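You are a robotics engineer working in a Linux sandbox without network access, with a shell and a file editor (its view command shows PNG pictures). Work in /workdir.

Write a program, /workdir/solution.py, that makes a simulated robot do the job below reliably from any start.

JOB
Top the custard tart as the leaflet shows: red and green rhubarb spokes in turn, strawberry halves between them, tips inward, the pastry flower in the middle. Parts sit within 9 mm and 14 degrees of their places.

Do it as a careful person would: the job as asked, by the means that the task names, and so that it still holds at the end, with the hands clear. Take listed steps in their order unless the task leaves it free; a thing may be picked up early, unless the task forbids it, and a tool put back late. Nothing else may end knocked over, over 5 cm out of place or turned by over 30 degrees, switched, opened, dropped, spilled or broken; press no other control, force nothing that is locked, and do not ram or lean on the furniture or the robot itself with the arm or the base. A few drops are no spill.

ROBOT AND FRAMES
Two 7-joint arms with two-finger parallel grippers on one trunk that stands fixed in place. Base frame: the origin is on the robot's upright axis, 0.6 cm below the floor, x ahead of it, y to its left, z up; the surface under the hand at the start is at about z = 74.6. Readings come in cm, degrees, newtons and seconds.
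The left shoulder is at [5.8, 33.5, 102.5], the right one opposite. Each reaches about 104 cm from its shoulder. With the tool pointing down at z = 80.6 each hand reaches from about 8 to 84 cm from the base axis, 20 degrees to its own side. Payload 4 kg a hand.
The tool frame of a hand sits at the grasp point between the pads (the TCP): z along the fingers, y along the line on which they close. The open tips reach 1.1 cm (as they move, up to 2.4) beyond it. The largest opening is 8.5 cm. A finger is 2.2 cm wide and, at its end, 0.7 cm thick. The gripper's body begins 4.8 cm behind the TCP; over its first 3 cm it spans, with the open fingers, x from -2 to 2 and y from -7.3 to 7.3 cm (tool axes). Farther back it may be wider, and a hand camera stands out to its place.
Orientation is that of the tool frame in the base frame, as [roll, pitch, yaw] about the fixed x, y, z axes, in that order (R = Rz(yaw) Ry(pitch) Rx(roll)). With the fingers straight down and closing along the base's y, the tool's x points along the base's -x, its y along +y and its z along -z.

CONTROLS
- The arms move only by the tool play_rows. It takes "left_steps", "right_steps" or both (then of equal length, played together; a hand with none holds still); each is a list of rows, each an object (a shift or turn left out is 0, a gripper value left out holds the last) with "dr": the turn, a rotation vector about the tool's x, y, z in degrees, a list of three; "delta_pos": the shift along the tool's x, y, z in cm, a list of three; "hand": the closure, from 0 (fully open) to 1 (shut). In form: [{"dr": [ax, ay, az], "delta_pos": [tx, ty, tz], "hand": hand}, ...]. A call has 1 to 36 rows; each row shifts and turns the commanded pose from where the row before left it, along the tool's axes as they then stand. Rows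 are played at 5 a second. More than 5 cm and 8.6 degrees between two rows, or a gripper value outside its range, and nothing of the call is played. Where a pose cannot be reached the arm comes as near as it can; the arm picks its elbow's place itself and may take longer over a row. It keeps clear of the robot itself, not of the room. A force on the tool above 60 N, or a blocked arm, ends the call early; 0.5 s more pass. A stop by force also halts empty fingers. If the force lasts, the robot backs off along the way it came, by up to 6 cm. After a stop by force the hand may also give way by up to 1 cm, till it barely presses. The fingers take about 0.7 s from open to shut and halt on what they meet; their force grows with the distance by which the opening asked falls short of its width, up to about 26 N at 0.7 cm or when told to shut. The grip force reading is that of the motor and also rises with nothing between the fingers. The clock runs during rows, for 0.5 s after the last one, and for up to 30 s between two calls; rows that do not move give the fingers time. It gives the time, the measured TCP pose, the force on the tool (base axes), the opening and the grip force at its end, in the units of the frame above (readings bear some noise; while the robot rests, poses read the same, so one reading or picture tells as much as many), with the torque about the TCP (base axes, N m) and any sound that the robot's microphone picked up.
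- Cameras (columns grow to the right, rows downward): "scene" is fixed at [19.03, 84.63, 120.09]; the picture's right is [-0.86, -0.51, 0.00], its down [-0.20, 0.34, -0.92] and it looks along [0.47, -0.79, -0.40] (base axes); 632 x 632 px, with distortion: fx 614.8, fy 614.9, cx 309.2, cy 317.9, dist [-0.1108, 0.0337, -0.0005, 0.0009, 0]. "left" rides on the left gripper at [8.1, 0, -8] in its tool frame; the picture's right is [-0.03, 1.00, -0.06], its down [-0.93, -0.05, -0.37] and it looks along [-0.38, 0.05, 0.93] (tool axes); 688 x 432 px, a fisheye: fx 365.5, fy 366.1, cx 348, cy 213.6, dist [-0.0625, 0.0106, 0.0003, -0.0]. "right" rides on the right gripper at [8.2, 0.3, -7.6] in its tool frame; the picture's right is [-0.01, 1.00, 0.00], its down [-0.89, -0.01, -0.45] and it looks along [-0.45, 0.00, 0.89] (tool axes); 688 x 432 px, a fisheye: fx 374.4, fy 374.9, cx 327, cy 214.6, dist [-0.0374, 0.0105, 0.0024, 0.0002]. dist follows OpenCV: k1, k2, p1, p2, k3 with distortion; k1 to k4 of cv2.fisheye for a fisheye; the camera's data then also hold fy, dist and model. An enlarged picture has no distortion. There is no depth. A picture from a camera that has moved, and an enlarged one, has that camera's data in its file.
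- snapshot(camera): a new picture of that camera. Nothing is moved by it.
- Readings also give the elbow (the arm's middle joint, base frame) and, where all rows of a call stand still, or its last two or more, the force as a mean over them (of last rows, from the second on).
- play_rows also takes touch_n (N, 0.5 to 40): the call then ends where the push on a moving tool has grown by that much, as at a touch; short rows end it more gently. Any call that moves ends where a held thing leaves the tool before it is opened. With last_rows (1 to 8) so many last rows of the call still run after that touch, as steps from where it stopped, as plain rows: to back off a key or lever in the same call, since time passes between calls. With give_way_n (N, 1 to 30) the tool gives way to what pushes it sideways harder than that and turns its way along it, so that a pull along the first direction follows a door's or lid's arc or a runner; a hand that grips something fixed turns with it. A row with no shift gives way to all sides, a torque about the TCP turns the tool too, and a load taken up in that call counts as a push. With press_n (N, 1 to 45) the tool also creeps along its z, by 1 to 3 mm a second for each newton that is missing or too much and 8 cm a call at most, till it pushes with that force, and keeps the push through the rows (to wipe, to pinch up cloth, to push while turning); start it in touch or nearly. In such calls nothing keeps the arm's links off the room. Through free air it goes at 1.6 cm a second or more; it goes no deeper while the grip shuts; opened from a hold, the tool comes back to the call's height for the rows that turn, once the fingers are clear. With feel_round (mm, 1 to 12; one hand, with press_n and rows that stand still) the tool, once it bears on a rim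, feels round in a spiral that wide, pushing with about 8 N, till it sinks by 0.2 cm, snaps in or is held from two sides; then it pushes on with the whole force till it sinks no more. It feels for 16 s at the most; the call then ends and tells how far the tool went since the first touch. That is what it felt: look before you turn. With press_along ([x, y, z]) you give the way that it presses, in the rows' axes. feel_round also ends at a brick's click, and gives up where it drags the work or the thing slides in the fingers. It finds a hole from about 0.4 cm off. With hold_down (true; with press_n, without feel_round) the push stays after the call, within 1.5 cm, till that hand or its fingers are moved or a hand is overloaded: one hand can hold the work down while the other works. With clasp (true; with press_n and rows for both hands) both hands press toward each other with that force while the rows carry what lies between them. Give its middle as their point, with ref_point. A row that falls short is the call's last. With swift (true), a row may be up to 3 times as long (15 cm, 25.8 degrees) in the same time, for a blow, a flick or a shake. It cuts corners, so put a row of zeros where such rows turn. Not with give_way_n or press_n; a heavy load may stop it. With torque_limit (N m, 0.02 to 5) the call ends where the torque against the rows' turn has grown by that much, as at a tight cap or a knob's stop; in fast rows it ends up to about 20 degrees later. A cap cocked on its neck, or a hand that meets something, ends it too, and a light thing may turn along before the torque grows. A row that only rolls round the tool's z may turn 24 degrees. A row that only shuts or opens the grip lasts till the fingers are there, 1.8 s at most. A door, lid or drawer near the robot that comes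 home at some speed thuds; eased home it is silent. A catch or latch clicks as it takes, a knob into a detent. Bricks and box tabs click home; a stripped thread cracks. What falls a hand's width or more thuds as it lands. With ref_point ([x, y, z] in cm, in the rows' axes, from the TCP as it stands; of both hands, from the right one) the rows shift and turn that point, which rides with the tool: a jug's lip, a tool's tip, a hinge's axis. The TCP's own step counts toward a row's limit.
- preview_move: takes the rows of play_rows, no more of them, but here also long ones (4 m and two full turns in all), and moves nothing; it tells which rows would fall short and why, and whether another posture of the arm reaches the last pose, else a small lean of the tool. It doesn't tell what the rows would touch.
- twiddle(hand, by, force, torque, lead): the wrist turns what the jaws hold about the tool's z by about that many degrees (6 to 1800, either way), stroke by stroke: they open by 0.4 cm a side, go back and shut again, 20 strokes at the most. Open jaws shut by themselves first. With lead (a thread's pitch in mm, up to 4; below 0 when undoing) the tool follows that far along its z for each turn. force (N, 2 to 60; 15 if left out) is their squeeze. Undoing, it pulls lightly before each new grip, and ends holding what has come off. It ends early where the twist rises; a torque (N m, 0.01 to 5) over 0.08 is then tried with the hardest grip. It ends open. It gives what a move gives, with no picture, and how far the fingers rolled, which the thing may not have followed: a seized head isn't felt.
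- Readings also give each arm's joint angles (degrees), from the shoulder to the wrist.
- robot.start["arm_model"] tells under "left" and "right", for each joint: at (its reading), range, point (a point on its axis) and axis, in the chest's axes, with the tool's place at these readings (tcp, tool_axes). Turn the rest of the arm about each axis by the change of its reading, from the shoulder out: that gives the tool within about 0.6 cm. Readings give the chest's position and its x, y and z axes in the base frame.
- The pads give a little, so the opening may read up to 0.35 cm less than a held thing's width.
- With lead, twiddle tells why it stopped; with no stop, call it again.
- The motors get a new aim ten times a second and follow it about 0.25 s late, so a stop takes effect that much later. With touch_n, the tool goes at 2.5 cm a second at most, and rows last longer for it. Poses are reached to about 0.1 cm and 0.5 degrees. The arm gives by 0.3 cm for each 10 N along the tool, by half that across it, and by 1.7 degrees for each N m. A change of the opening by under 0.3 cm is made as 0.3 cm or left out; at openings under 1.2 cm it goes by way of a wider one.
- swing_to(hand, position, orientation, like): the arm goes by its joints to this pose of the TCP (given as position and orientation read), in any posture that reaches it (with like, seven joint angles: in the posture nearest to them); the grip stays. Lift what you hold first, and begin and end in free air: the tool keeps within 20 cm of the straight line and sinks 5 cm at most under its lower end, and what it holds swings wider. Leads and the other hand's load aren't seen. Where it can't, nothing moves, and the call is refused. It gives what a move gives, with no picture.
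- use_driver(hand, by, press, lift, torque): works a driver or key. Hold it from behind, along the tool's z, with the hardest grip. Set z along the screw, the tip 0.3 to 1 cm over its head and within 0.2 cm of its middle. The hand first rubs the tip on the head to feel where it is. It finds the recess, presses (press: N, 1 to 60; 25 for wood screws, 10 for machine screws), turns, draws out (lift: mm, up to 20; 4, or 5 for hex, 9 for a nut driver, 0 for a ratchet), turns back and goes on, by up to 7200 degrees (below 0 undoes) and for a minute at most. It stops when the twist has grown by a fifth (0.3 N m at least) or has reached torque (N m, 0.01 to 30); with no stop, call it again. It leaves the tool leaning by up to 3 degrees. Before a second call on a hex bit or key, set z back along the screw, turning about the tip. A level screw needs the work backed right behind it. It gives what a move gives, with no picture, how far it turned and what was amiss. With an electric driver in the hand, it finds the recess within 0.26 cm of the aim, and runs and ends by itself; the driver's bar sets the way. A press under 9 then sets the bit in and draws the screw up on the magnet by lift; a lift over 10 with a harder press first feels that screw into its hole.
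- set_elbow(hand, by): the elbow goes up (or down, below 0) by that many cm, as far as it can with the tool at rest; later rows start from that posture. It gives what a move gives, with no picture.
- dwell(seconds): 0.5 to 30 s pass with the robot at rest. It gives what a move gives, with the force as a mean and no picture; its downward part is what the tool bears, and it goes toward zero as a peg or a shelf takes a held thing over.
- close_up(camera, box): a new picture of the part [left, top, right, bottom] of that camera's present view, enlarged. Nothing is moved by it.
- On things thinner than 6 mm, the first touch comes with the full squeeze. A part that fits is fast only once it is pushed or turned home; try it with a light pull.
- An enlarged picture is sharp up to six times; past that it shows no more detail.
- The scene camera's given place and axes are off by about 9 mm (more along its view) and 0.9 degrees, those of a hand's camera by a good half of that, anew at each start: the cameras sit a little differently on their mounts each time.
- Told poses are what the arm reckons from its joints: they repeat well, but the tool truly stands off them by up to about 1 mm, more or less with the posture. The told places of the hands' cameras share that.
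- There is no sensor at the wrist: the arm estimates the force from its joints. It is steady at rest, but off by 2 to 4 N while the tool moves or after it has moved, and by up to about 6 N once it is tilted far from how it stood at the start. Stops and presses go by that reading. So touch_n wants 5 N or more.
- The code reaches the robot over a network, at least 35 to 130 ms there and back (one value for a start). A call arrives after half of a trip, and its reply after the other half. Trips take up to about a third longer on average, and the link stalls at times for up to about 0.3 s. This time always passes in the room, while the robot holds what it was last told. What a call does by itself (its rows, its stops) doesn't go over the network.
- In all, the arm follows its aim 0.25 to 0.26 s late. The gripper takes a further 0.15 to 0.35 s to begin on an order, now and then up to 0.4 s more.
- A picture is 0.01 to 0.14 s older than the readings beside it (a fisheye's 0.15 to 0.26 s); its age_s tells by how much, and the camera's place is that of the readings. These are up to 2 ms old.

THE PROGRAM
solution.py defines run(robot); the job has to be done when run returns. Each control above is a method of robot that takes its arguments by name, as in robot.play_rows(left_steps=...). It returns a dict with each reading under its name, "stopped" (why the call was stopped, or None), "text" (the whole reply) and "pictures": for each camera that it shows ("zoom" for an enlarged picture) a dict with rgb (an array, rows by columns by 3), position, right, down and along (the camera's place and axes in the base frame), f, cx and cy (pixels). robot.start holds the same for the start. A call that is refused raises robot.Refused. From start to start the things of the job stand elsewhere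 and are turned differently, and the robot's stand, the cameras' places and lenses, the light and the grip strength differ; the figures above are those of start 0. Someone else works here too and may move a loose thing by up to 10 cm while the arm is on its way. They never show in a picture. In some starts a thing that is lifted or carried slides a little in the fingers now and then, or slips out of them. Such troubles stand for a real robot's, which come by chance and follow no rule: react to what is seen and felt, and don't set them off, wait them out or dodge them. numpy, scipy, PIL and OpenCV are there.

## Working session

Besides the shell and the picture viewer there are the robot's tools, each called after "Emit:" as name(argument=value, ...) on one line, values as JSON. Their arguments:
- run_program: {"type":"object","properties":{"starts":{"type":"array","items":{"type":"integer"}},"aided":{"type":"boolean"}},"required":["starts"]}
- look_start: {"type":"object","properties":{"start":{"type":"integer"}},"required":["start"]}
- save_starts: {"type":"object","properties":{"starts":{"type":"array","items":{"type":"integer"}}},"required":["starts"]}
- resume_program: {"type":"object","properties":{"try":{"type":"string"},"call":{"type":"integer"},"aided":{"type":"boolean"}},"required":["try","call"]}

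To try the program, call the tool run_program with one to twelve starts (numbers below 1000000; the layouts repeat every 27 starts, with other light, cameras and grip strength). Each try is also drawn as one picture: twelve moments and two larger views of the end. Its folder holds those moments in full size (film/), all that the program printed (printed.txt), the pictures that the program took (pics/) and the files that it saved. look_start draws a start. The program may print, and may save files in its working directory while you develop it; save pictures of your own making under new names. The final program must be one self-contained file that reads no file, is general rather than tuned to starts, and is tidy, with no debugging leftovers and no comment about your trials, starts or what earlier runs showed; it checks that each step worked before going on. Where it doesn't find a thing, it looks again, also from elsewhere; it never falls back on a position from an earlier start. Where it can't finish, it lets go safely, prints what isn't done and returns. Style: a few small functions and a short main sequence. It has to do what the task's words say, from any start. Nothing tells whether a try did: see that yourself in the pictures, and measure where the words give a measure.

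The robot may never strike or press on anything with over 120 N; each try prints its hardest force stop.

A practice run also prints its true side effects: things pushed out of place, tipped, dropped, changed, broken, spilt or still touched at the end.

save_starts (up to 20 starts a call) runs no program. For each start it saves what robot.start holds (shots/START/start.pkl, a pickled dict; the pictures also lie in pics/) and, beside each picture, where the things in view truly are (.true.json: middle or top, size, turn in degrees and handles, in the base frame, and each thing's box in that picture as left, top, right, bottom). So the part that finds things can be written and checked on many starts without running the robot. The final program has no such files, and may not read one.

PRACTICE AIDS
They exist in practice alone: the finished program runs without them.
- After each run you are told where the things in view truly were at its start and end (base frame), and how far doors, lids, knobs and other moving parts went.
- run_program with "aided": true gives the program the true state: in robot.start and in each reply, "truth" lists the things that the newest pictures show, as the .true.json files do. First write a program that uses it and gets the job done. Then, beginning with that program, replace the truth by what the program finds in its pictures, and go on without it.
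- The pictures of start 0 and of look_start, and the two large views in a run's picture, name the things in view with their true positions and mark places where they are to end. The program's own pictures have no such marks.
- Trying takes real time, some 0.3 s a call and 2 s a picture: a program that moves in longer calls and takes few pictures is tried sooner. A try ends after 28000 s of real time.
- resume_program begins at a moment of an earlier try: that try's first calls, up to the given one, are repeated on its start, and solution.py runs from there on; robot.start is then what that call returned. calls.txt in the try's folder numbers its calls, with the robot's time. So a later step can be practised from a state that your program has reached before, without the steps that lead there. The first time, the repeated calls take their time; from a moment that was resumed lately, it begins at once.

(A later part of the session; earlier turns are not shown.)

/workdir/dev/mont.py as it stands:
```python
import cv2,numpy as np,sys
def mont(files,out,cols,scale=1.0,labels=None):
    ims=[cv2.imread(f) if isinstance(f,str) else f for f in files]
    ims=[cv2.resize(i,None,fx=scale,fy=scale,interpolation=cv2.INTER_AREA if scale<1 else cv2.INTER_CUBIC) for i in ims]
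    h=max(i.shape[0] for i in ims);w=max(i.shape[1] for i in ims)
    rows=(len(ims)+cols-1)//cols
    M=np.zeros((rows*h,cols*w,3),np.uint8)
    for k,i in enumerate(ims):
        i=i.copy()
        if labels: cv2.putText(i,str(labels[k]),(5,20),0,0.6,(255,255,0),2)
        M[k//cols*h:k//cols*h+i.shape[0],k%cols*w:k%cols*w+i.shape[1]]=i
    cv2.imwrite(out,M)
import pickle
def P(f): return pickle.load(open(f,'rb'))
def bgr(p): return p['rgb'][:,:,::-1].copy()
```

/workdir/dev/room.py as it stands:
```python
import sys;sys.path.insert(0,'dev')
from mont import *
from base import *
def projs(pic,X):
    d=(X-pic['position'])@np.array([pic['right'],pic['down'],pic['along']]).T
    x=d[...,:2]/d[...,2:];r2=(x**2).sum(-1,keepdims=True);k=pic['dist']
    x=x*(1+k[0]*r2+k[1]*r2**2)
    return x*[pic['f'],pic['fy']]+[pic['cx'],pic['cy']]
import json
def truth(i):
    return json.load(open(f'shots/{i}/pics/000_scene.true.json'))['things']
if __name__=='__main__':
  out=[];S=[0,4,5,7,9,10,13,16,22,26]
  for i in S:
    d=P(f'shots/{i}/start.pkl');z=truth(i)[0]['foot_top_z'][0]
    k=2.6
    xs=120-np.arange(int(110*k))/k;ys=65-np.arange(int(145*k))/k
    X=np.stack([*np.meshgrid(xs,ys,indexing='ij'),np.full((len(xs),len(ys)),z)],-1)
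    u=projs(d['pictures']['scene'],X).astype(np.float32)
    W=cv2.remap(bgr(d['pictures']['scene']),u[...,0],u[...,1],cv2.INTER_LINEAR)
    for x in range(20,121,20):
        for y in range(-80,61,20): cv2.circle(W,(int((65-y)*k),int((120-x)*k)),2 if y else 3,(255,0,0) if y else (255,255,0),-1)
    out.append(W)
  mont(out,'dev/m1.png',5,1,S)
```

View /workdir/dev/m1.png

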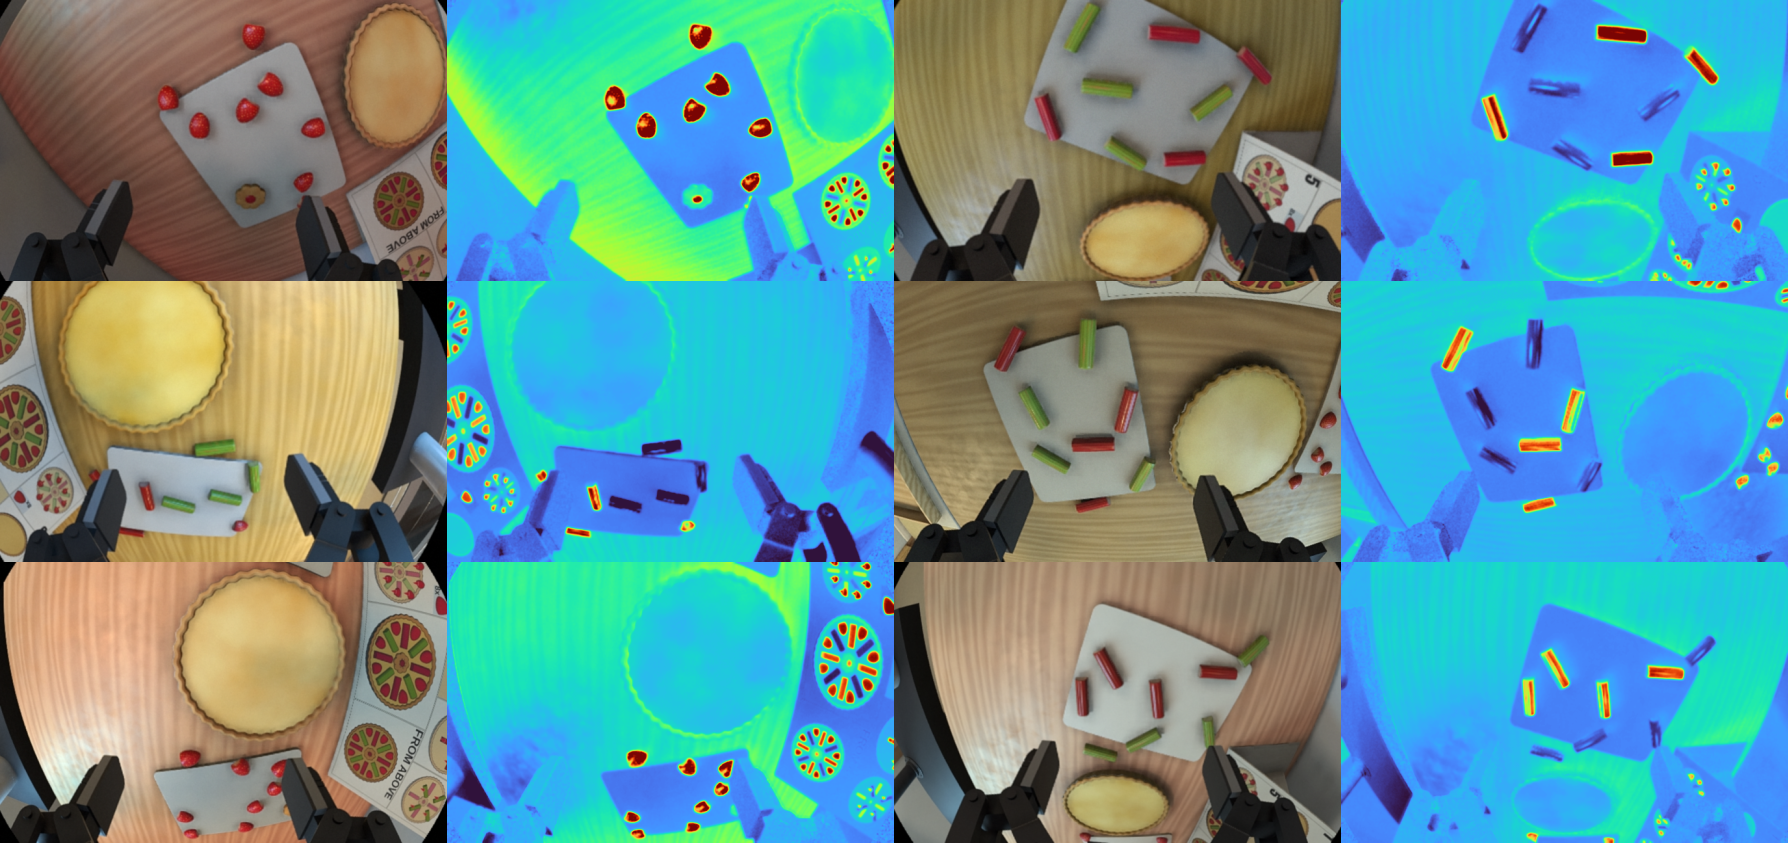

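```bash
cd /workdir; cat > dev/p1.py <<'E'
"""Top the custard tart as the leaflet shows: flower, red spokes, green spokes, strawberries.

Lengths are in cm and angles in degrees. A pose is a 4 x 4 matrix in the base frame. A part's
own frame lies in the middle of its flat underside, with x along it (toward a berry's tip).
"""
import itertools
import math
from collections import namedtuple
from dataclasses import dataclass, field

import cv2
import numpy as np
from scipy import ndimage
from scipy.optimize import least_squares, minimize
from scipy.spatial import ConvexHull, cKDTree
from scipy.spatial.transform import Rotation

# The leaflet's plan and the sizes of the things; heights count from the table top.
SPOKE_RADIUS, BERRY_RADIUS = 6.4, 8.15
RIM_OUTER, RIM_INNER, FLUTES, FLUTE_DEPTH = 11.28, 10.38, 40, 0.12
BOARD_TOP, CUSTARD_TOP, RIM_TOP = 0.8, 2.0, 2.7
LEAFLET_WIDTH, LEAFLET_BACK, LEAFLET_HEIGHT = 40.6, 15.0, 26.8
FLOWER, RED, GREEN, BERRY = "pastry flower", "red rhubarb", "green rhubarb", "strawberry half"
FULL_GAP = 8.5


# ---------------------------------------------------------------- geometry

def pose(position=(0, 0, 0), yaw=0.0, pitch=0.0, roll=0.0):
    matrix = np.eye(4)
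    matrix[:3, :3] = Rotation.from_euler("xyz", [roll, pitch, yaw], degrees=True).as_matrix()
    matrix[:3, 3] = position
    return matrix


def nudge(vector):
    """The pose given by a shift and a rotation vector in radians."""
    matrix = np.eye(4)
    matrix[:3, :3] = cv2.Rodrigues(np.array(vector[3:], float))[0]
    matrix[:3, 3] = vector[:3]
    return matrix


def moved(frame, points):
    return np.asarray(points) @ frame[:3, :3].T + frame[:3, 3]


def yaw_of(frame):
    return math.degrees(math.atan2(frame[1, 0], frame[0, 0]))


def tilt_of(frame):
    return math.degrees(math.acos(np.clip(frame[2, 2], -1, 1)))


def wrap(angle, period=360):
    return (angle + period / 2) % period - period / 2


def ring(radius, height, count):
    angle = np.arange(count) * 2 * np.pi / count
    return np.stack([radius * np.cos(angle), radius * np.sin(angle), np.full(count, height)], -1)


def grid(low, high, height, step):
    x, y = np.mgrid[low[0]:high[0]:step, low[1]:high[1]:step]
    return np.stack([x, y, np.full(x.shape, height)], -1)


# ---------------------------------------------------------------- shapes of the parts

class Shape:
    """A part's body, and points along the edges of its convex, coloured portion."""

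    def __init__(self, colour, symmetry, corners, body=None):
        self.colour, self.symmetry = colour, symmetry
        hull = ConvexHull(corners)
        points, normals = [], []
        for face, (triangle, neighbours) in enumerate(zip(hull.simplices, hull.neighbors)):
            for corner, other in enumerate(neighbours):
                pair = hull.equations[[face, other], :3]
                if face < other and pair[0] @ pair[1] < 0.99999:
                    a, b = corners[np.delete(triangle, corner)]
                    count = math.ceil(np.linalg.norm(a - b) / 0.25)
                    points += [a + (b - a) * (i + 0.5) / count for i in range(count)]
                    normals += [pair] * count
        self.points, self.normals = np.array(points), np.array(normals)
        self.skin = (abs(self.normals[..., 0]) < 0.999) & (self.normals[..., 2] > -0.999)
        self.body = self.points if body is None else body
        self.middle = (self.body.min(0) + self.body.max(0)) / 2


def loft(profile, section):
    return np.array([(x, scale * y, scale * z) for x, scale in profile for y, z in section])


def make_shapes():
    arch = np.linspace(0, np.pi, 11)
    berry = loft([(1.6, 0), (1.55, 0.26), (1.43, 0.48), (1.1, 0.82), (0.7, 1.09), (0.3, 1.26),
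                  (-0.1, 1.36), (-0.5, 1.4), (-0.9, 1.36), (-1.3, 1.25), (-1.6, 1.03)],
                 list(zip(np.cos(arch), 1.06 * np.sin(arch))))
    side = [(0.9, 0), (0.9, 0.55), (0.8, 0.98), (0.58, 1.25), (0.22, 1.4)]
    stick = loft([(-2.9, 1), (2.9, 1)], side + [(-y, z) for y, z in side])
    jam = np.vstack([ring(0.83, 0.92, 20), ring(0.7, 1.1, 20), ring(0.3, 1.2, 20)])
    pastry = np.vstack([ring(r, z, 40) for r, z in ((2.35, 0), (2.35, 0.9), (1.6, 1), (0.7, 1.2))])
    return {FLOWER: Shape("red", 45, jam, pastry), RED: Shape("red", 180, stick),
            GREEN: Shape("green", 180, stick), BERRY: Shape("red", 360, berry)}


SHAPES = make_shapes()


@dataclass(eq=False)
class Part:
    kind: str
    pose: np.ndarray

    @property
    def shape(self):
        return SHAPES[self.kind]

    @property
    def middle(self):
        return moved(self.pose, self.shape.middle)

    @property
    def body(self):
        return moved(self.pose, self.shape.body)


def apart(a, b):
    return np.linalg.norm((a.middle - b.middle)[:2])


def tip_reach(gap):
    """How far the fingertips stand out beyond the TCP."""
    return float(np.interp(gap, [1.8, 2.8, 4, 6, 7.3, FULL_GAP], [2.43, 2.38, 2.27, 1.92, 1.58, 1.1]))


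# ---------------------------------------------------------------- pictures

def surroundings(score):
    """The level that a colour score has on the large surfaces near each pixel."""
    small = ndimage.maximum_filter(ndimage.median_filter(score[4::8, 4::8], 25), 5)
    return cv2.resize(small, score.shape[::-1])


def edge_distance(chroma, seeds):
    """Grow sure pixels to the colour edge; give each pixel's signed distance from that edge."""
    seeds = ndimage.binary_opening(seeds, np.ones((3, 3)))
    near = ndimage.binary_fill_holes(ndimage.binary_dilation(seeds, iterations=7))
    nearest = ndimage.distance_transform_edt(near, return_distances=False, return_indices=True)
    behind = cv2.blur(chroma, (3, 3))[tuple(nearest)]
    weight = seeds.astype(np.float32)
    own = cv2.blur(chroma * weight[..., None], (21, 21)) / (cv2.blur(weight, (21, 21))[..., None] + 1e-6)
    share = ((chroma - behind) * (own - behind)).sum(-1) / (((own - behind) ** 2).sum(-1) + 1e-6)
    mask = cv2.morphologyEx((near & (share > 0.42)).astype(np.uint8), cv2.MORPH_CLOSE, np.ones((3, 3)))
    mask = ndimage.binary_opening(ndimage.binary_fill_holes(mask), np.ones((3, 3))).astype(np.uint8)
    inside, outside = (cv2.distanceTransform(m, cv2.DIST_L2, 5) for m in (mask, 1 - mask))
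    return cv2.GaussianBlur(np.where(mask, 0.5 - inside, np.minimum(outside, 200) - 0.5), (0, 0), 0.8)


class View:
    """A picture of a hand's camera, with the maps that the searches work on."""

    def __init__(self, picture, tool, gap, mount):
        self.picture, self.tool = picture, tool
        self.told = np.eye(4)
        self.told[:3] = np.array([picture[key] for key in ("right", "down", "along", "position")]).T
        self.set_mount(mount)
        self.log = np.log(cv2.GaussianBlur(picture["rgb"].astype(np.float32), (0, 0), 0.8) + 8)
        chroma = self.log[..., [0, 2]] - self.log[..., 1:2]
        red, blue = chroma[..., 0], chroma[..., 1]
        redness, greenness = red + 0.5 * blue, -red - 0.35 * blue
        seeds = {"red": redness > np.maximum(surroundings(redness) + 0.3, 0.58),
                 "green": (greenness > np.maximum(surroundings(greenness), -0.02) + 0.18)
                 & (blue < -0.25) & (red < 0.06)}
        self.edges = {colour: edge_distance(chroma, mask) for colour, mask in seeds.items()}
        self.grey = cv2.blur(red - blue, (3, 3)) < 0.16
        self.free = self.free_of_fingers(gap)

    def set_mount(self, mount):
        """Correct the camera's told pose by the error of its mount."""
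        self.camera = self.told @ mount
        self.eye = self.camera[:3, 3]

    def free_of_fingers(self, gap):
        free = np.zeros(self.log.shape[:2], np.uint8)
        free[3:-3, 3:-3] = 1
        levels = [(1.3, -0.12, 1.0, tip_reach(gap) + 0.2), (1.4, -0.12, 1.9, tip_reach(gap) - 3.5),
                  (2.2, -0.3, 4.5, tip_reach(gap) - 4.6), (2.2, -2.5, 6.0, tip_reach(gap) - 7.5)]
        for side, pair in itertools.product((1, -1), zip(levels, levels[1:])):
            corners = [(x, side * (gap / 2 + y), z) for half, inner, outer, z in pair
                       for x in (-half, half) for y in (inner, outer)]
            cv2.fillConvexPoly(free, cv2.convexHull(self.project(np.array(corners)).astype(np.int32)), 0)
        return free

    def project(self, points):
        local = (points - self.eye) @ self.camera[:3, :3]
        aside = np.hypot(local[..., 0], local[..., 1]) + 1e-9
        angle, lens = np.arctan2(aside, local[..., 2]), self.picture
        scale = angle * np.polyval([*lens["dist"][::-1], 1], angle ** 2) / aside
        return local[..., :2] * scale[..., None] * [lens["f"], lens["fy"]] + [lens["cx"], lens["cy"]]

    def rays(self, pixels):
        """Lines of sight in the camera's axes."""
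        lens = self.picture
        matrix = np.array([[lens["f"], 0, lens["cx"]], [0, lens["fy"], lens["cy"]], [0, 0, 1]])
        flat = cv2.fisheye.undistortPoints(pixels[None].astype(float), matrix, np.array(lens["dist"]))[0]
        return np.column_stack([flat, np.ones(len(flat))])

    def sample(self, image, points, order=1):
        where = np.moveaxis(self.project(points)[..., ::-1], -1, 0)
        if image.ndim == 3:
            layers = np.moveaxis(image, -1, 0)
            return np.stack([ndimage.map_coordinates(i, where, order=order, mode="nearest") for i in layers], -1)
        return ndimage.map_coordinates(image, where, order=order, mode="nearest")

    def sees(self, points):
        return self.sample(self.free, points, 0) > 0


def vote(views, points, mask_of):
    """Count the views that see each point, and the share of them in which it lies in a mask."""
    seen = np.array([view.sees(points) for view in views])
    hits = np.array([view.sample(mask_of(view), points, 0) for view in views])
    return seen.sum(0), (seen & hits).sum(0) / np.maximum(seen.sum(0), 1)


# ---------------------------------------------------------------- finding the parts

LOOSE = np.array([2, 2, 0.6, 0.5, 0.5, 2])          # how far a fit may stray: cm and radians
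LEVEL = np.array([2, 2, 1e-3, 1e-3, 1e-3, 2])
GOOD_FIT = 0.11


def outline_errors(part, view):
    """Points on the part's outline, how far outside its colour patch they lie, and the slope of that."""
    shape = part.shape
    eye = (view.eye - part.pose[:3, 3]) @ part.pose[:3, :3]
    front = np.einsum("nfk,nk->nf", shape.normals, eye - shape.points) > 0
    points = moved(part.pose, shape.points[(front[:, 0] != front[:, 1]) & (front & shape.skin).any(1)])
    points = points[view.sees(points)]
    probes = points + 0.03 * np.eye(4, 3, -1)[:, None]
    error = view.sample(view.edges[shape.colour], probes)
    error = error * np.linalg.norm(points - view.eye, axis=1) / view.picture["f"]
    return points, error[0], (error[1:] - error[0]).T / 0.03


def misfit(part, views):
    errors = np.concatenate([outline_errors(part, view)[1] for view in views])
    return np.minimum(abs(errors), 0.3).mean() if len(errors) > 15 else 1.0


def robust_weights(errors, scale):
    return 1 / np.sqrt(1 + (errors / scale) ** 2) / 0.15


def fit(part, views, freedom=LOOSE, rounds=12):
    """Shift and turn a part until its outline matches all the views."""
    part, strayed = Part(part.kind, part.pose.copy()), np.zeros(6)
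    for scale in np.geomspace(0.5, 0.07, rounds):
        points, errors, slopes = map(np.concatenate, zip(*(outline_errors(part, v) for v in views)))
        pivot, weights = part.middle, robust_weights(errors, scale)
        rows = np.hstack([slopes, np.cross(points - pivot, slopes)]) * weights[:, None]
        step = -np.linalg.solve(rows.T @ rows + np.diag(freedom ** -2.0 + 2),
                                rows.T @ (errors * weights) + strayed / freedom ** 2)
        strayed += step
        part.pose[:3, 3] -= pivot
        part.pose = nudge(step) @ part.pose
        part.pose[:3, 3] += pivot
    return part


def petal_yaw(flower, views):
    """The direction of one of the flower's eight petals."""
    wave, circle = 0, np.exp(8j * np.arange(96) * 2 * np.pi / 96)
    rings = np.array([ring(r, 0.55, 96) for r in (1.6, 2.2, 2.35, 2.5, 2.65, 3.1)]) + flower.pose[:3, 3]
    for view in views:
        colours = view.sample(view.log, rings)
        colours = colours - 0.9 * colours.mean(-1, keepdims=True)
        pastry = colours[1:-1].mean(0) @ (np.median(colours[0], 0) - np.median(colours[-1], 0))
        wave += ((pastry - pastry.mean()) * view.sees(rings[2])) @ circle
    return np.degrees(np.angle(wave)) / 8


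def settle(part, views, levels):
    """Put a fitted part flat on one of the surfaces at these heights, if the views agree."""
    flats = [fit(Part(part.kind, pose([*part.middle[:2], z], yaw_of(part.pose))), views, LEVEL, 6) for z in levels]
    flat = min(flats, key=lambda p: misfit(p, views))
    if part.kind == FLOWER:
        return Part(FLOWER, pose(flat.pose[:3, 3], petal_yaw(flat, views)))
    slack = np.interp(tilt_of(part.pose), [5, 15], [0.03, 0.008])
    return flat if misfit(flat, views) < misfit(part, views) + slack else part


def identify(colour, spot, views):
    """The part, lying in any way, that best explains the colour patch at a spot."""
    def guess(kind, *angles):
        return Part(kind, pose(spot, *angles) @ pose(-SHAPES[kind].middle))

    def best_of(guesses):
        rough = sorted((fit(p, views, LEVEL + [0, 0, 0.5, 0, 0, 0], 5) for p in guesses),
                       key=lambda p: misfit(p, views))
        fine = [p if p.kind == FLOWER else fit(p, views) for p in rough[:3]]
        return min(fine, key=lambda p: misfit(p, views))

    guesses = [guess(RED if colour == "red" else GREEN, yaw) for yaw in range(0, 180, 45)]
    if colour == "red":
        guesses += [guess(BERRY, yaw) for yaw in range(0, 360, 45)] + [guess(FLOWER)]
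    best = best_of(guesses)
    if best.kind in (RED, GREEN):
        spot = best.middle
        other = best_of([guess(best.kind, yaw_of(best.pose), 0, roll) for roll in (-97, 97, 180)])
    elif best.kind == BERRY:
        other = best_of([guess(BERRY, yaw, -90) for yaw in range(0, 360, 60)])
    else:
        return best
    return other if misfit(other, views) < 0.8 * misfit(best, views) else best


def find_parts(views, area, levels_at):
    """All the parts whose middles lie on a grid of points."""
    parts = []
    for colour in ("red", "green"):
        seen, share = vote(views, area, lambda view: view.edges[colour] < 1)
        patches = (seen >= min(2, len(views))) & (share > 0.7)
        while (depth := ndimage.distance_transform_edt(patches)).max() > 1.5:
            spot = area[np.unravel_index(ndimage.uniform_filter(depth, 3).argmax(), depth.shape)]
            patches &= np.linalg.norm(area - spot, axis=-1) > 1.2
            part = identify(colour, spot, views)
            if misfit(part, views) < GOOD_FIT and all(apart(part, other) > 1.3 for other in parts):
                parts.append(settle(part, views, levels_at(part.middle)))
                patches[patches] = cKDTree(part.body[:, :2]).query(area[patches][:, :2])[0] > 0.6
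    return parts


# ---------------------------------------------------------------- a camera's mount

def patch_rays(view, height):
    """Lines of sight to the middles of the colour patches that are as large as a part."""
    mask = np.minimum(view.edges["red"], view.edges["green"]) < 0
    _, labels, stats, middles = cv2.connectedComponentsWithStats(mask.astype(np.uint8))
    rays = view.rays(middles)
    rays /= np.linalg.norm(rays, axis=1, keepdims=True)
    steepness = np.maximum(-rays @ view.camera[2, :3], 0.1)
    size = stats[:, cv2.CC_STAT_AREA] * ((view.eye[2] - height) / steepness / view.picture["f"]) ** 2
    whole = ~np.isin(np.arange(len(rays)), labels[view.free == 0])
    return rays[whole & (size > 4) & (size < 14) & (steepness > 0.6)]


def rough_mount(views, height):
    """The mount error with which the views agree on where the colour patches lie."""
    sights = [patch_rays(view, height) for view in views]

    def disagreement(vector):
        spots = []
        for view, rays in zip(views, sights):
            camera = view.told @ nudge(vector)
            rays = rays @ camera[:3, :3].T
            spots.append((camera[:3, 3] + rays * (height - camera[2, 3]) / rays[:, 2:])[:, :2])
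        gaps = np.vstack([(a[:, None] - b).reshape(-1, 2) for a, b in itertools.combinations(spots, 2)])
        return gaps

    vector, spread = np.zeros(6), np.array([0.5, 0.5, 0.5, 0.01, 0.01, 0.01])
    for limit in (2.5, 1.2, 0.7):
        same = np.linalg.norm(disagreement(vector), axis=1) < limit
        vector = least_squares(lambda v: np.append(disagreement(v)[same], 0.15 * v / spread), vector,
                               x_scale=spread, loss="soft_l1", f_scale=0.15).x
    return nudge(vector)


def refine_mount(mount, views, parts):
    """Fit the mount error together with the places of parts that lie flat."""
    parts = [part for part in parts if tilt_of(part.pose) < 1 and part.kind != FLOWER]
    for _ in range(4):
        stiffness, pull = np.diag(np.array([0.5, 0.5, 0.5, 0.01, 0.01, 0.01]) ** -2), np.zeros(6)
        for part in parts:
            blocks = []
            for view in views:
                points, errors, slopes = outline_errors(part, view)
                axes = view.camera[:3, :3]
                blocks.append(np.column_stack([
                    slopes[:, :2], np.cross(points - part.middle, slopes)[:, 2], np.ones(len(points)),
                    slopes @ axes, np.cross(points - view.eye, slopes) @ axes, errors])
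                    * robust_weights(errors, 0.1)[:, None])
            own, rest = np.hsplit(np.vstack(blocks), [4])
            rest = rest - own @ np.linalg.lstsq(own, rest, rcond=None)[0]
            stiffness += rest[:, :6].T @ rest[:, :6]
            pull += rest[:, :6].T @ rest[:, 6]
        mount = mount @ nudge(np.linalg.solve(stiffness, pull))
        for view in views:
            view.set_mount(mount)
        parts = [fit(part, views, LEVEL, 3) for part in parts]
    return mount

E
cat > dev/t1.py <<'E'
import sys;sys.path.insert(0,'dev')
import glob,time
from mont import mont,P,bgr
from room import truth
from p1 import *
np.set_printoptions(precision=2,suppress=True,linewidth=200)
def load(f,mount=np.eye(4)):
    p=P(f);T=np.eye(4);T[:3,3],T[:3,:3]=p['tool'];return View(p,T,p['gap'],mount)
def draw(v,parts,s=1):
    im=cv2.resize(bgr(v.picture),None,fx=s,fy=s,interpolation=cv2.INTER_CUBIC)
    for m,c in((v.edges['red'],(255,255,255)),(v.edges['green'],(255,0,255)),(v.free.astype(np.float32)-.5,(0,255,255))):
        cs,_=cv2.findContours((cv2.resize(m,None,fx=s,fy=s)<0).astype(np.uint8),cv2.RETR_LIST,cv2.CHAIN_APPROX_NONE);cv2.drawContours(im,cs,-1,c,1)
    for p in parts:
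        for u in v.project(outline_errors(p,v)[0]): cv2.circle(im,tuple(int(x) for x in (u+.5)*s),1 if s>1 else 0,(255,200,0),-1)
    return im
if __name__=='__main__':
  M={}
  for d in sorted(glob.glob('runs/006*')):
    i=int(d.split('start')[1]);T=truth(i);z=T[0]['foot_top_z'][0]
    if len(sys.argv)>1 and str(i) not in sys.argv[1:]: continue
    for h in('left','right'):
        t0=time.time()
        V=[load(f'{d}/{h}{k}.pkl') for k in range(5)]
        m=rough_mount(V,z+1.15);m0=m
        for v in V:v.set_mount(m)
        area=grid((40,5) if h=='left' else(40,-50),(90,58) if h=='left' else (90,5),z+1.3,.2)
        parts=find_parts(V,area,lambda p:[z,z+.8])
        m=refine_mount(m,V,parts);M[i,h]=m
        parts=[settle(identify(p.shape.colour,p.middle,V),V,[z,z+.8]) for p in parts]
        E=[];odd=[]
        for p in parts:
            t=min(T,key=lambda t:np.linalg.norm(p.middle-t['centre']));e=p.middle-t['centre']
            if np.linalg.norm(e)>1.5: odd.append(f'{p.kind[:3]}{p.middle[:2].round(0)}{misfit(p,V):.3f}');continue
            ye=wrap(yaw_of(p.pose)-t['yaw'],p.shape.symmetry)
            if t['tilt'] or tilt_of(p.pose)>1 or t['name'][:3]!=p.kind[:3]: odd.append(f"{p.kind[:3]} T{t['tilt']}/{tilt_of(p.pose):.0f} y{ye:.0f}")
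            else:E.append([*e,ye,misfit(p,V),np.median(np.concatenate([outline_errors(p,v)[1] for v in V]))])
        print(i,h[0],len(parts),m[:3,3],'max',np.abs(E).max(0)[:5],'bias %.3f'%np.mean(E,0)[5],odd,'%.0fs'%(time.time()-t0))
  if len(sys.argv)==1:
    import pickle;pickle.dump(M,open('dev/mounts.pkl','wb'))
E
export OMP_NUM_THREADS=1; python3 dev/t1.py | sed -E 's/ +/ /g'
```

```text
Traceback (most recent call last):
  File "/workdir/dev/t1.py", line 37, in <module>
    print(i,h[0],len(parts),m[:3,3],'max',np.abs(E).max(0)[:5],'bias %.3f'%np.mean(E,0)[5],odd,'%.0fs'%(time.time()-t0))
                                          ~~~~~~~~~~~~~^^^
ValueError: zero-size array to reduction operation maximum which has no identity
```

```bash
cd /workdir; export OMP_NUM_THREADS=1; python3 - <<'E'
import sys;sys.path.insert(0,'dev')
from t1 import *
i=1;h='left';d=f'runs/006_start{i}';T=truth(i);z=T[0]['foot_top_z'][0]
V=[load(f'{d}/{h}{k}.pkl') for k in range(5)]
print([len(patch_rays(v,z+1.15)) for v in V])
m=rough_mount(V,z+1.15);print(m[:3,3],Rotation.from_matrix(m[:3,:3]).as_rotvec(degrees=True))
for v in V:v.set_mount(m)
parts=[Part(t['name'].replace(' stick',''),pose([*t['centre'][:2],t['foot_top_z'][0]],t['yaw'])) for t in T[1:]]
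for p in parts[1:4]:
    q=fit(p,V);print(misfit(p,V),misfit(q,V),q.middle-p.middle,tilt_of(q.pose))
mont([draw(v,parts,2)[100:700,300:1100] for v in V[1:3]],'dev/m1.png',2)
E
```

```text
[7, 11, 7, 8, 6]
[-0.26  0.46 -0.35] [ 0.02  0.21 -0.09]
0.1029345090760848 0.06738838077489444 [-0.02  0.11 -0.24] 12.445349241508254
0.11528553372025854 0.08410221214079429 [-0.11  0.01 -0.19] 9.169802695355564
0.12608591730484006 0.08695444657758293 [-0.09  0.11 -0.21] 1.1715033635837644
```

View /workdir/dev/m1.png

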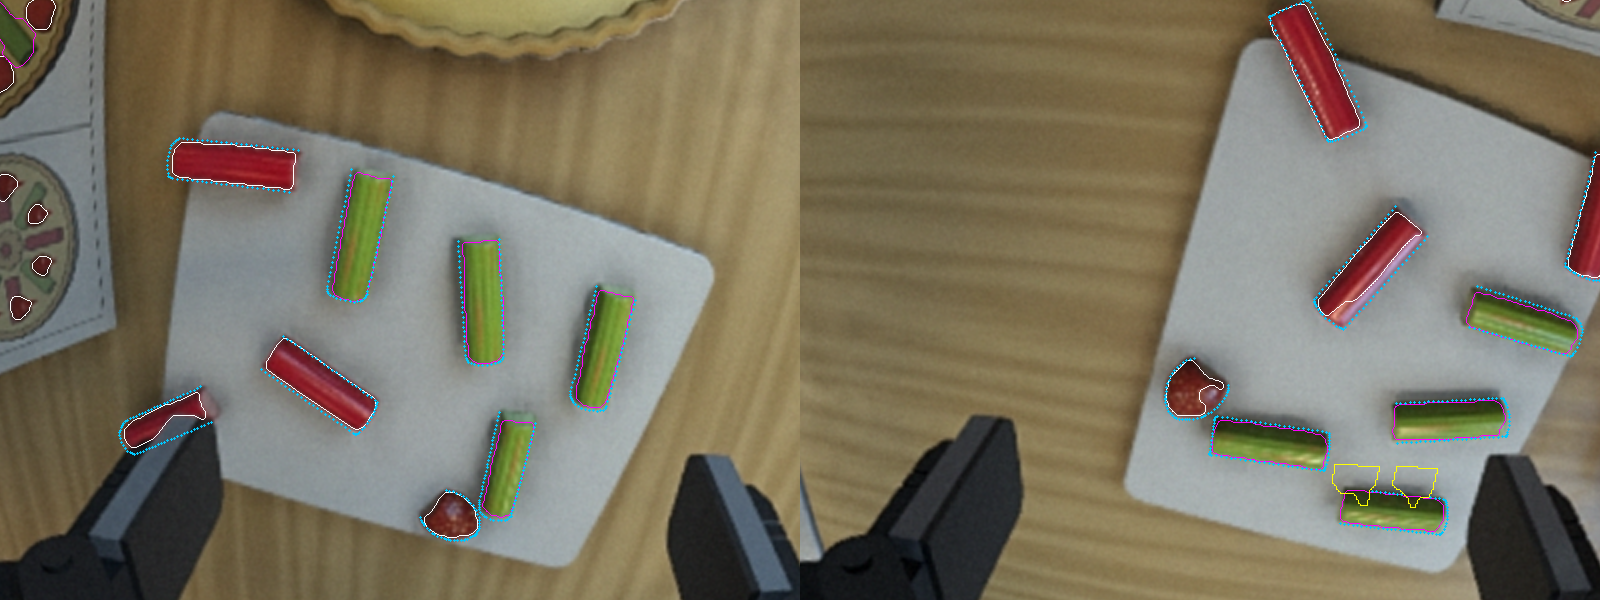

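```bash
cd /workdir; export OMP_NUM_THREADS=1; python3 - <<'E'
s=open('dev/p1.py').read()
s=s.replace("self.project(np.array(corners))","self.project(moved(self.tool, corners))")
s=s.replace("""    share = ((chroma - behind) * (own - behind)).sum(-1) / (((own - behind) ** 2).sum(-1) + 1e-6)
    mask = cv2.morphologyEx((near & (share > 0.42)).astype(np.uint8), cv2.MORPH_CLOSE, np.ones((3, 3)))
""","""    contrast = np.linalg.norm(own - behind, axis=-1) + 1e-6
    mask = near & (((chroma - behind) * (own - behind)).sum(-1) / contrast > np.clip(0.3 * contrast, 0.11, 0.24))
    mask = cv2.morphologyEx(mask.astype(np.uint8), cv2.MORPH_CLOSE, np.ones((3, 3)))
""")
open('dev/p1.py','w').write(s)
E
timeout 570 python3 dev/t1.py | sed -E 's/ +/ /g'
```

```text
1 l 8 [-0.17 0.47 -0.5 ] max [0.12 0.12 0.04 1.9 0.05] bias 0.003 ['red T0/174 y1', 'gre T0/179 y1', 'gre T0/176 y-1'] 2s
1 r 9 [ 0.16 -0.04 -0.29] max [0.11 0.09 0.04 2.36 0.05] bias 0.019 ['str[ 74. -24.]0.033', 'red T0/158 y0', 'pas[ 71. -38.]0.036'] 4s
10 l 8 [ 0.5 0.08 -0.25] max [0.14 0.09 0.04 3.66 0.08] bias -0.009 ['red T0/13 y5', 'red T12/91 y0', 'gre T0/177 y-0'] 3s
10 r 9 [-0.19 0.49 -0.73] max [0.1 0.09 0.04 2.69 0.05] bias -0.019 ['str[ 78. -13.]0.044', 'red T0/180 y0', 'pas[ 74. -22.]0.023'] 3s
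13 l 8 [ 0.14 -0.38 0.45] max [0.15 0.2 0. 0.62 0.07] bias 0.008 ['red T0/173 y4', 'red T0/73 y0'] 3s
13 r 9 [0.2 0.09 0.27] max [0.07 0.09 0.06 3.13 0.04] bias -0.015 ['str[81. -3.]0.045', 'pas[ 82. -11.]0.019'] 3s
2 l 8 [0.15 0.12 1.44] max [0.15 0.09 0. 0.65 0.07] bias 0.022 ['red T10/9 y-1', 'red T0/102 y-0', 'gre T28/24 y1', 'gre T0/176 y-0', 'gre T0/150 y0'] 3s
2 r 10 [0.13 0.05 0.26] max [0.14 0.07 0.04 3.37 0.06] bias -0.042 ['str T0/16 y1', 'str[ 53. -29.]0.047', 'str T0/10 y3', 'pas[ 73. -27.]0.031', 'pas[84. -3.]0.126'] 4s
22 l 8 [ 0.16 0.01 -0.26] max [0.2 0.12 0. 0.7 0.05] bias -0.001 ['red T14/91 y0', 'red T0/170 y-0', 'red T35/25 y0', 'gre T0/174 y1'] 3s
22 r 9 [-0.35 0.24 0.23] max [0.06 0.07 0.04 2.78 0.04] bias -0.018 ['str[ 82. -23.]0.040', 'pas[ 72. -24.]0.022'] 4s
23 l 8 [-0.27 -0.32 -0.76] max [0.05 0.09 0. 0.62 0.09] bias 0.061 ['red T0/179 y0', 'red T0/57 y1', 'red T0/75 y-0', 'gre T0/179 y1', 'gre T0/177 y0', 'gre T9/11 y-1', 'gre T0/154 y-0'] 2s
23 r 13 [0.2 0.21 1.02] max [0.12 0.1 0.04 2.47 0.03] bias 0.002 ['str[ 71. -21.]0.023', 'str T34/30 y1', 'str[ 89. -16.]0.088', 'pas[ 73. -32.]0.032', 'pas[ 84. -17.]0.096', 'pas[84. 0.]0.152', 'gre[ 84. -15.]0.119'] 4s
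24 l 8 [0.26 0.36 0.82] max [0.13 0.12 0. 0.99 0.05] bias 0.007 ['red T0/95 y1', 'red T0/176 y-0', 'gre T0/163 y-0'] 3s
24 r 9 [ 0.25 -0.07 -0.22] max [0.18 0.13 0.06 4.95 0.08] bias -0.024 ['str[ 76. -24.]0.044', 'pas[ 68. -23.]0.021'] 3s
26 l 8 [ 0.8 -0.14 -0.59] max [0.19 0.1 0.1 0.47 0.04] bias 0.015 ['red T35/18 y1', 'red T0/174 y1', 'red T0/100 y0', 'gre T0/176 y0'] 3s
26 r 9 [-0.37 0.66 -0.11] max [0.16 0.08 0.06 3.24 0.07] bias -0.038 ['str[ 77. -21.]0.050', 'str T24/17 y-5', 'pas[ 74. -31.]0.018'] 4s
3 l 8 [-0. -0.56 -0.95] max [0.31 0.1 0. 0.45 0.06] bias -0.005 ['red T0/176 y2', 'red T13/12 y0', 'gre T0/177 y0'] 2s
3 r 9 [ 0.18 -0.33 -0.24] max [0.13 0.09 0.06 2.3 0.04] bias -0.006 ['str[ 64. -25.]0.022', 'str T20/15 y-0', 'pas[ 77. -28.]0.026'] 4s
4 l 10 [-0.92 -0.05 -0.91] max [0.09 0.03 0. 0.67 0.1 ] bias 0.015 ['red T0/179 y0', 'red T0/167 y0', 'red T12/131 y-1', 'pas[86. 7.]0.168', 'str[85. 10.]0.130', 'gre T0/169 y0', 'gre T97/99 y0'] 3s
4 r 9 [ 0.26 -0.39 -0.88] max [0.13 0.16 0.04 2.59 0.06] bias 0.002 ['str[ 83. -20.]0.031', 'pas[ 76. -33.]0.023'] 3s
7 l 8 [ 0.11 -0.8 0.73] max [0.07 0.06 0. 0.43 0.06] bias -0.000 ['red T0/92 y0', 'red T0/177 y-0', 'red T0/165 y-0', 'gre T0/171 y-0'] 2s
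7 r 10 [-0.05 -0.01 0.11] max [0.17 0.1 0.06 5.24 0.07] bias -0.033 ['str T0/13 y0', 'str[ 74. -28.]0.039', 'str T0/11 y1', 'pas[ 79. -34.]0.034', 'str[87. -1.]0.126'] 4s
9 l 8 [ 0.19 -0.67 -0.35] max [0.12 0.08 0. 0.8 0.05] bias -0.004 ['gre T0/175 y-0', 'gre T0/168 y-0'] 2s
9 r 9 [0.46 0.1 0.35] max [0.08 0.1 0.06 2.79 0.04] bias -0.011 ['str[ 67. -24.]0.023', 'pas[ 73. -27.]0.031'] 3s
```

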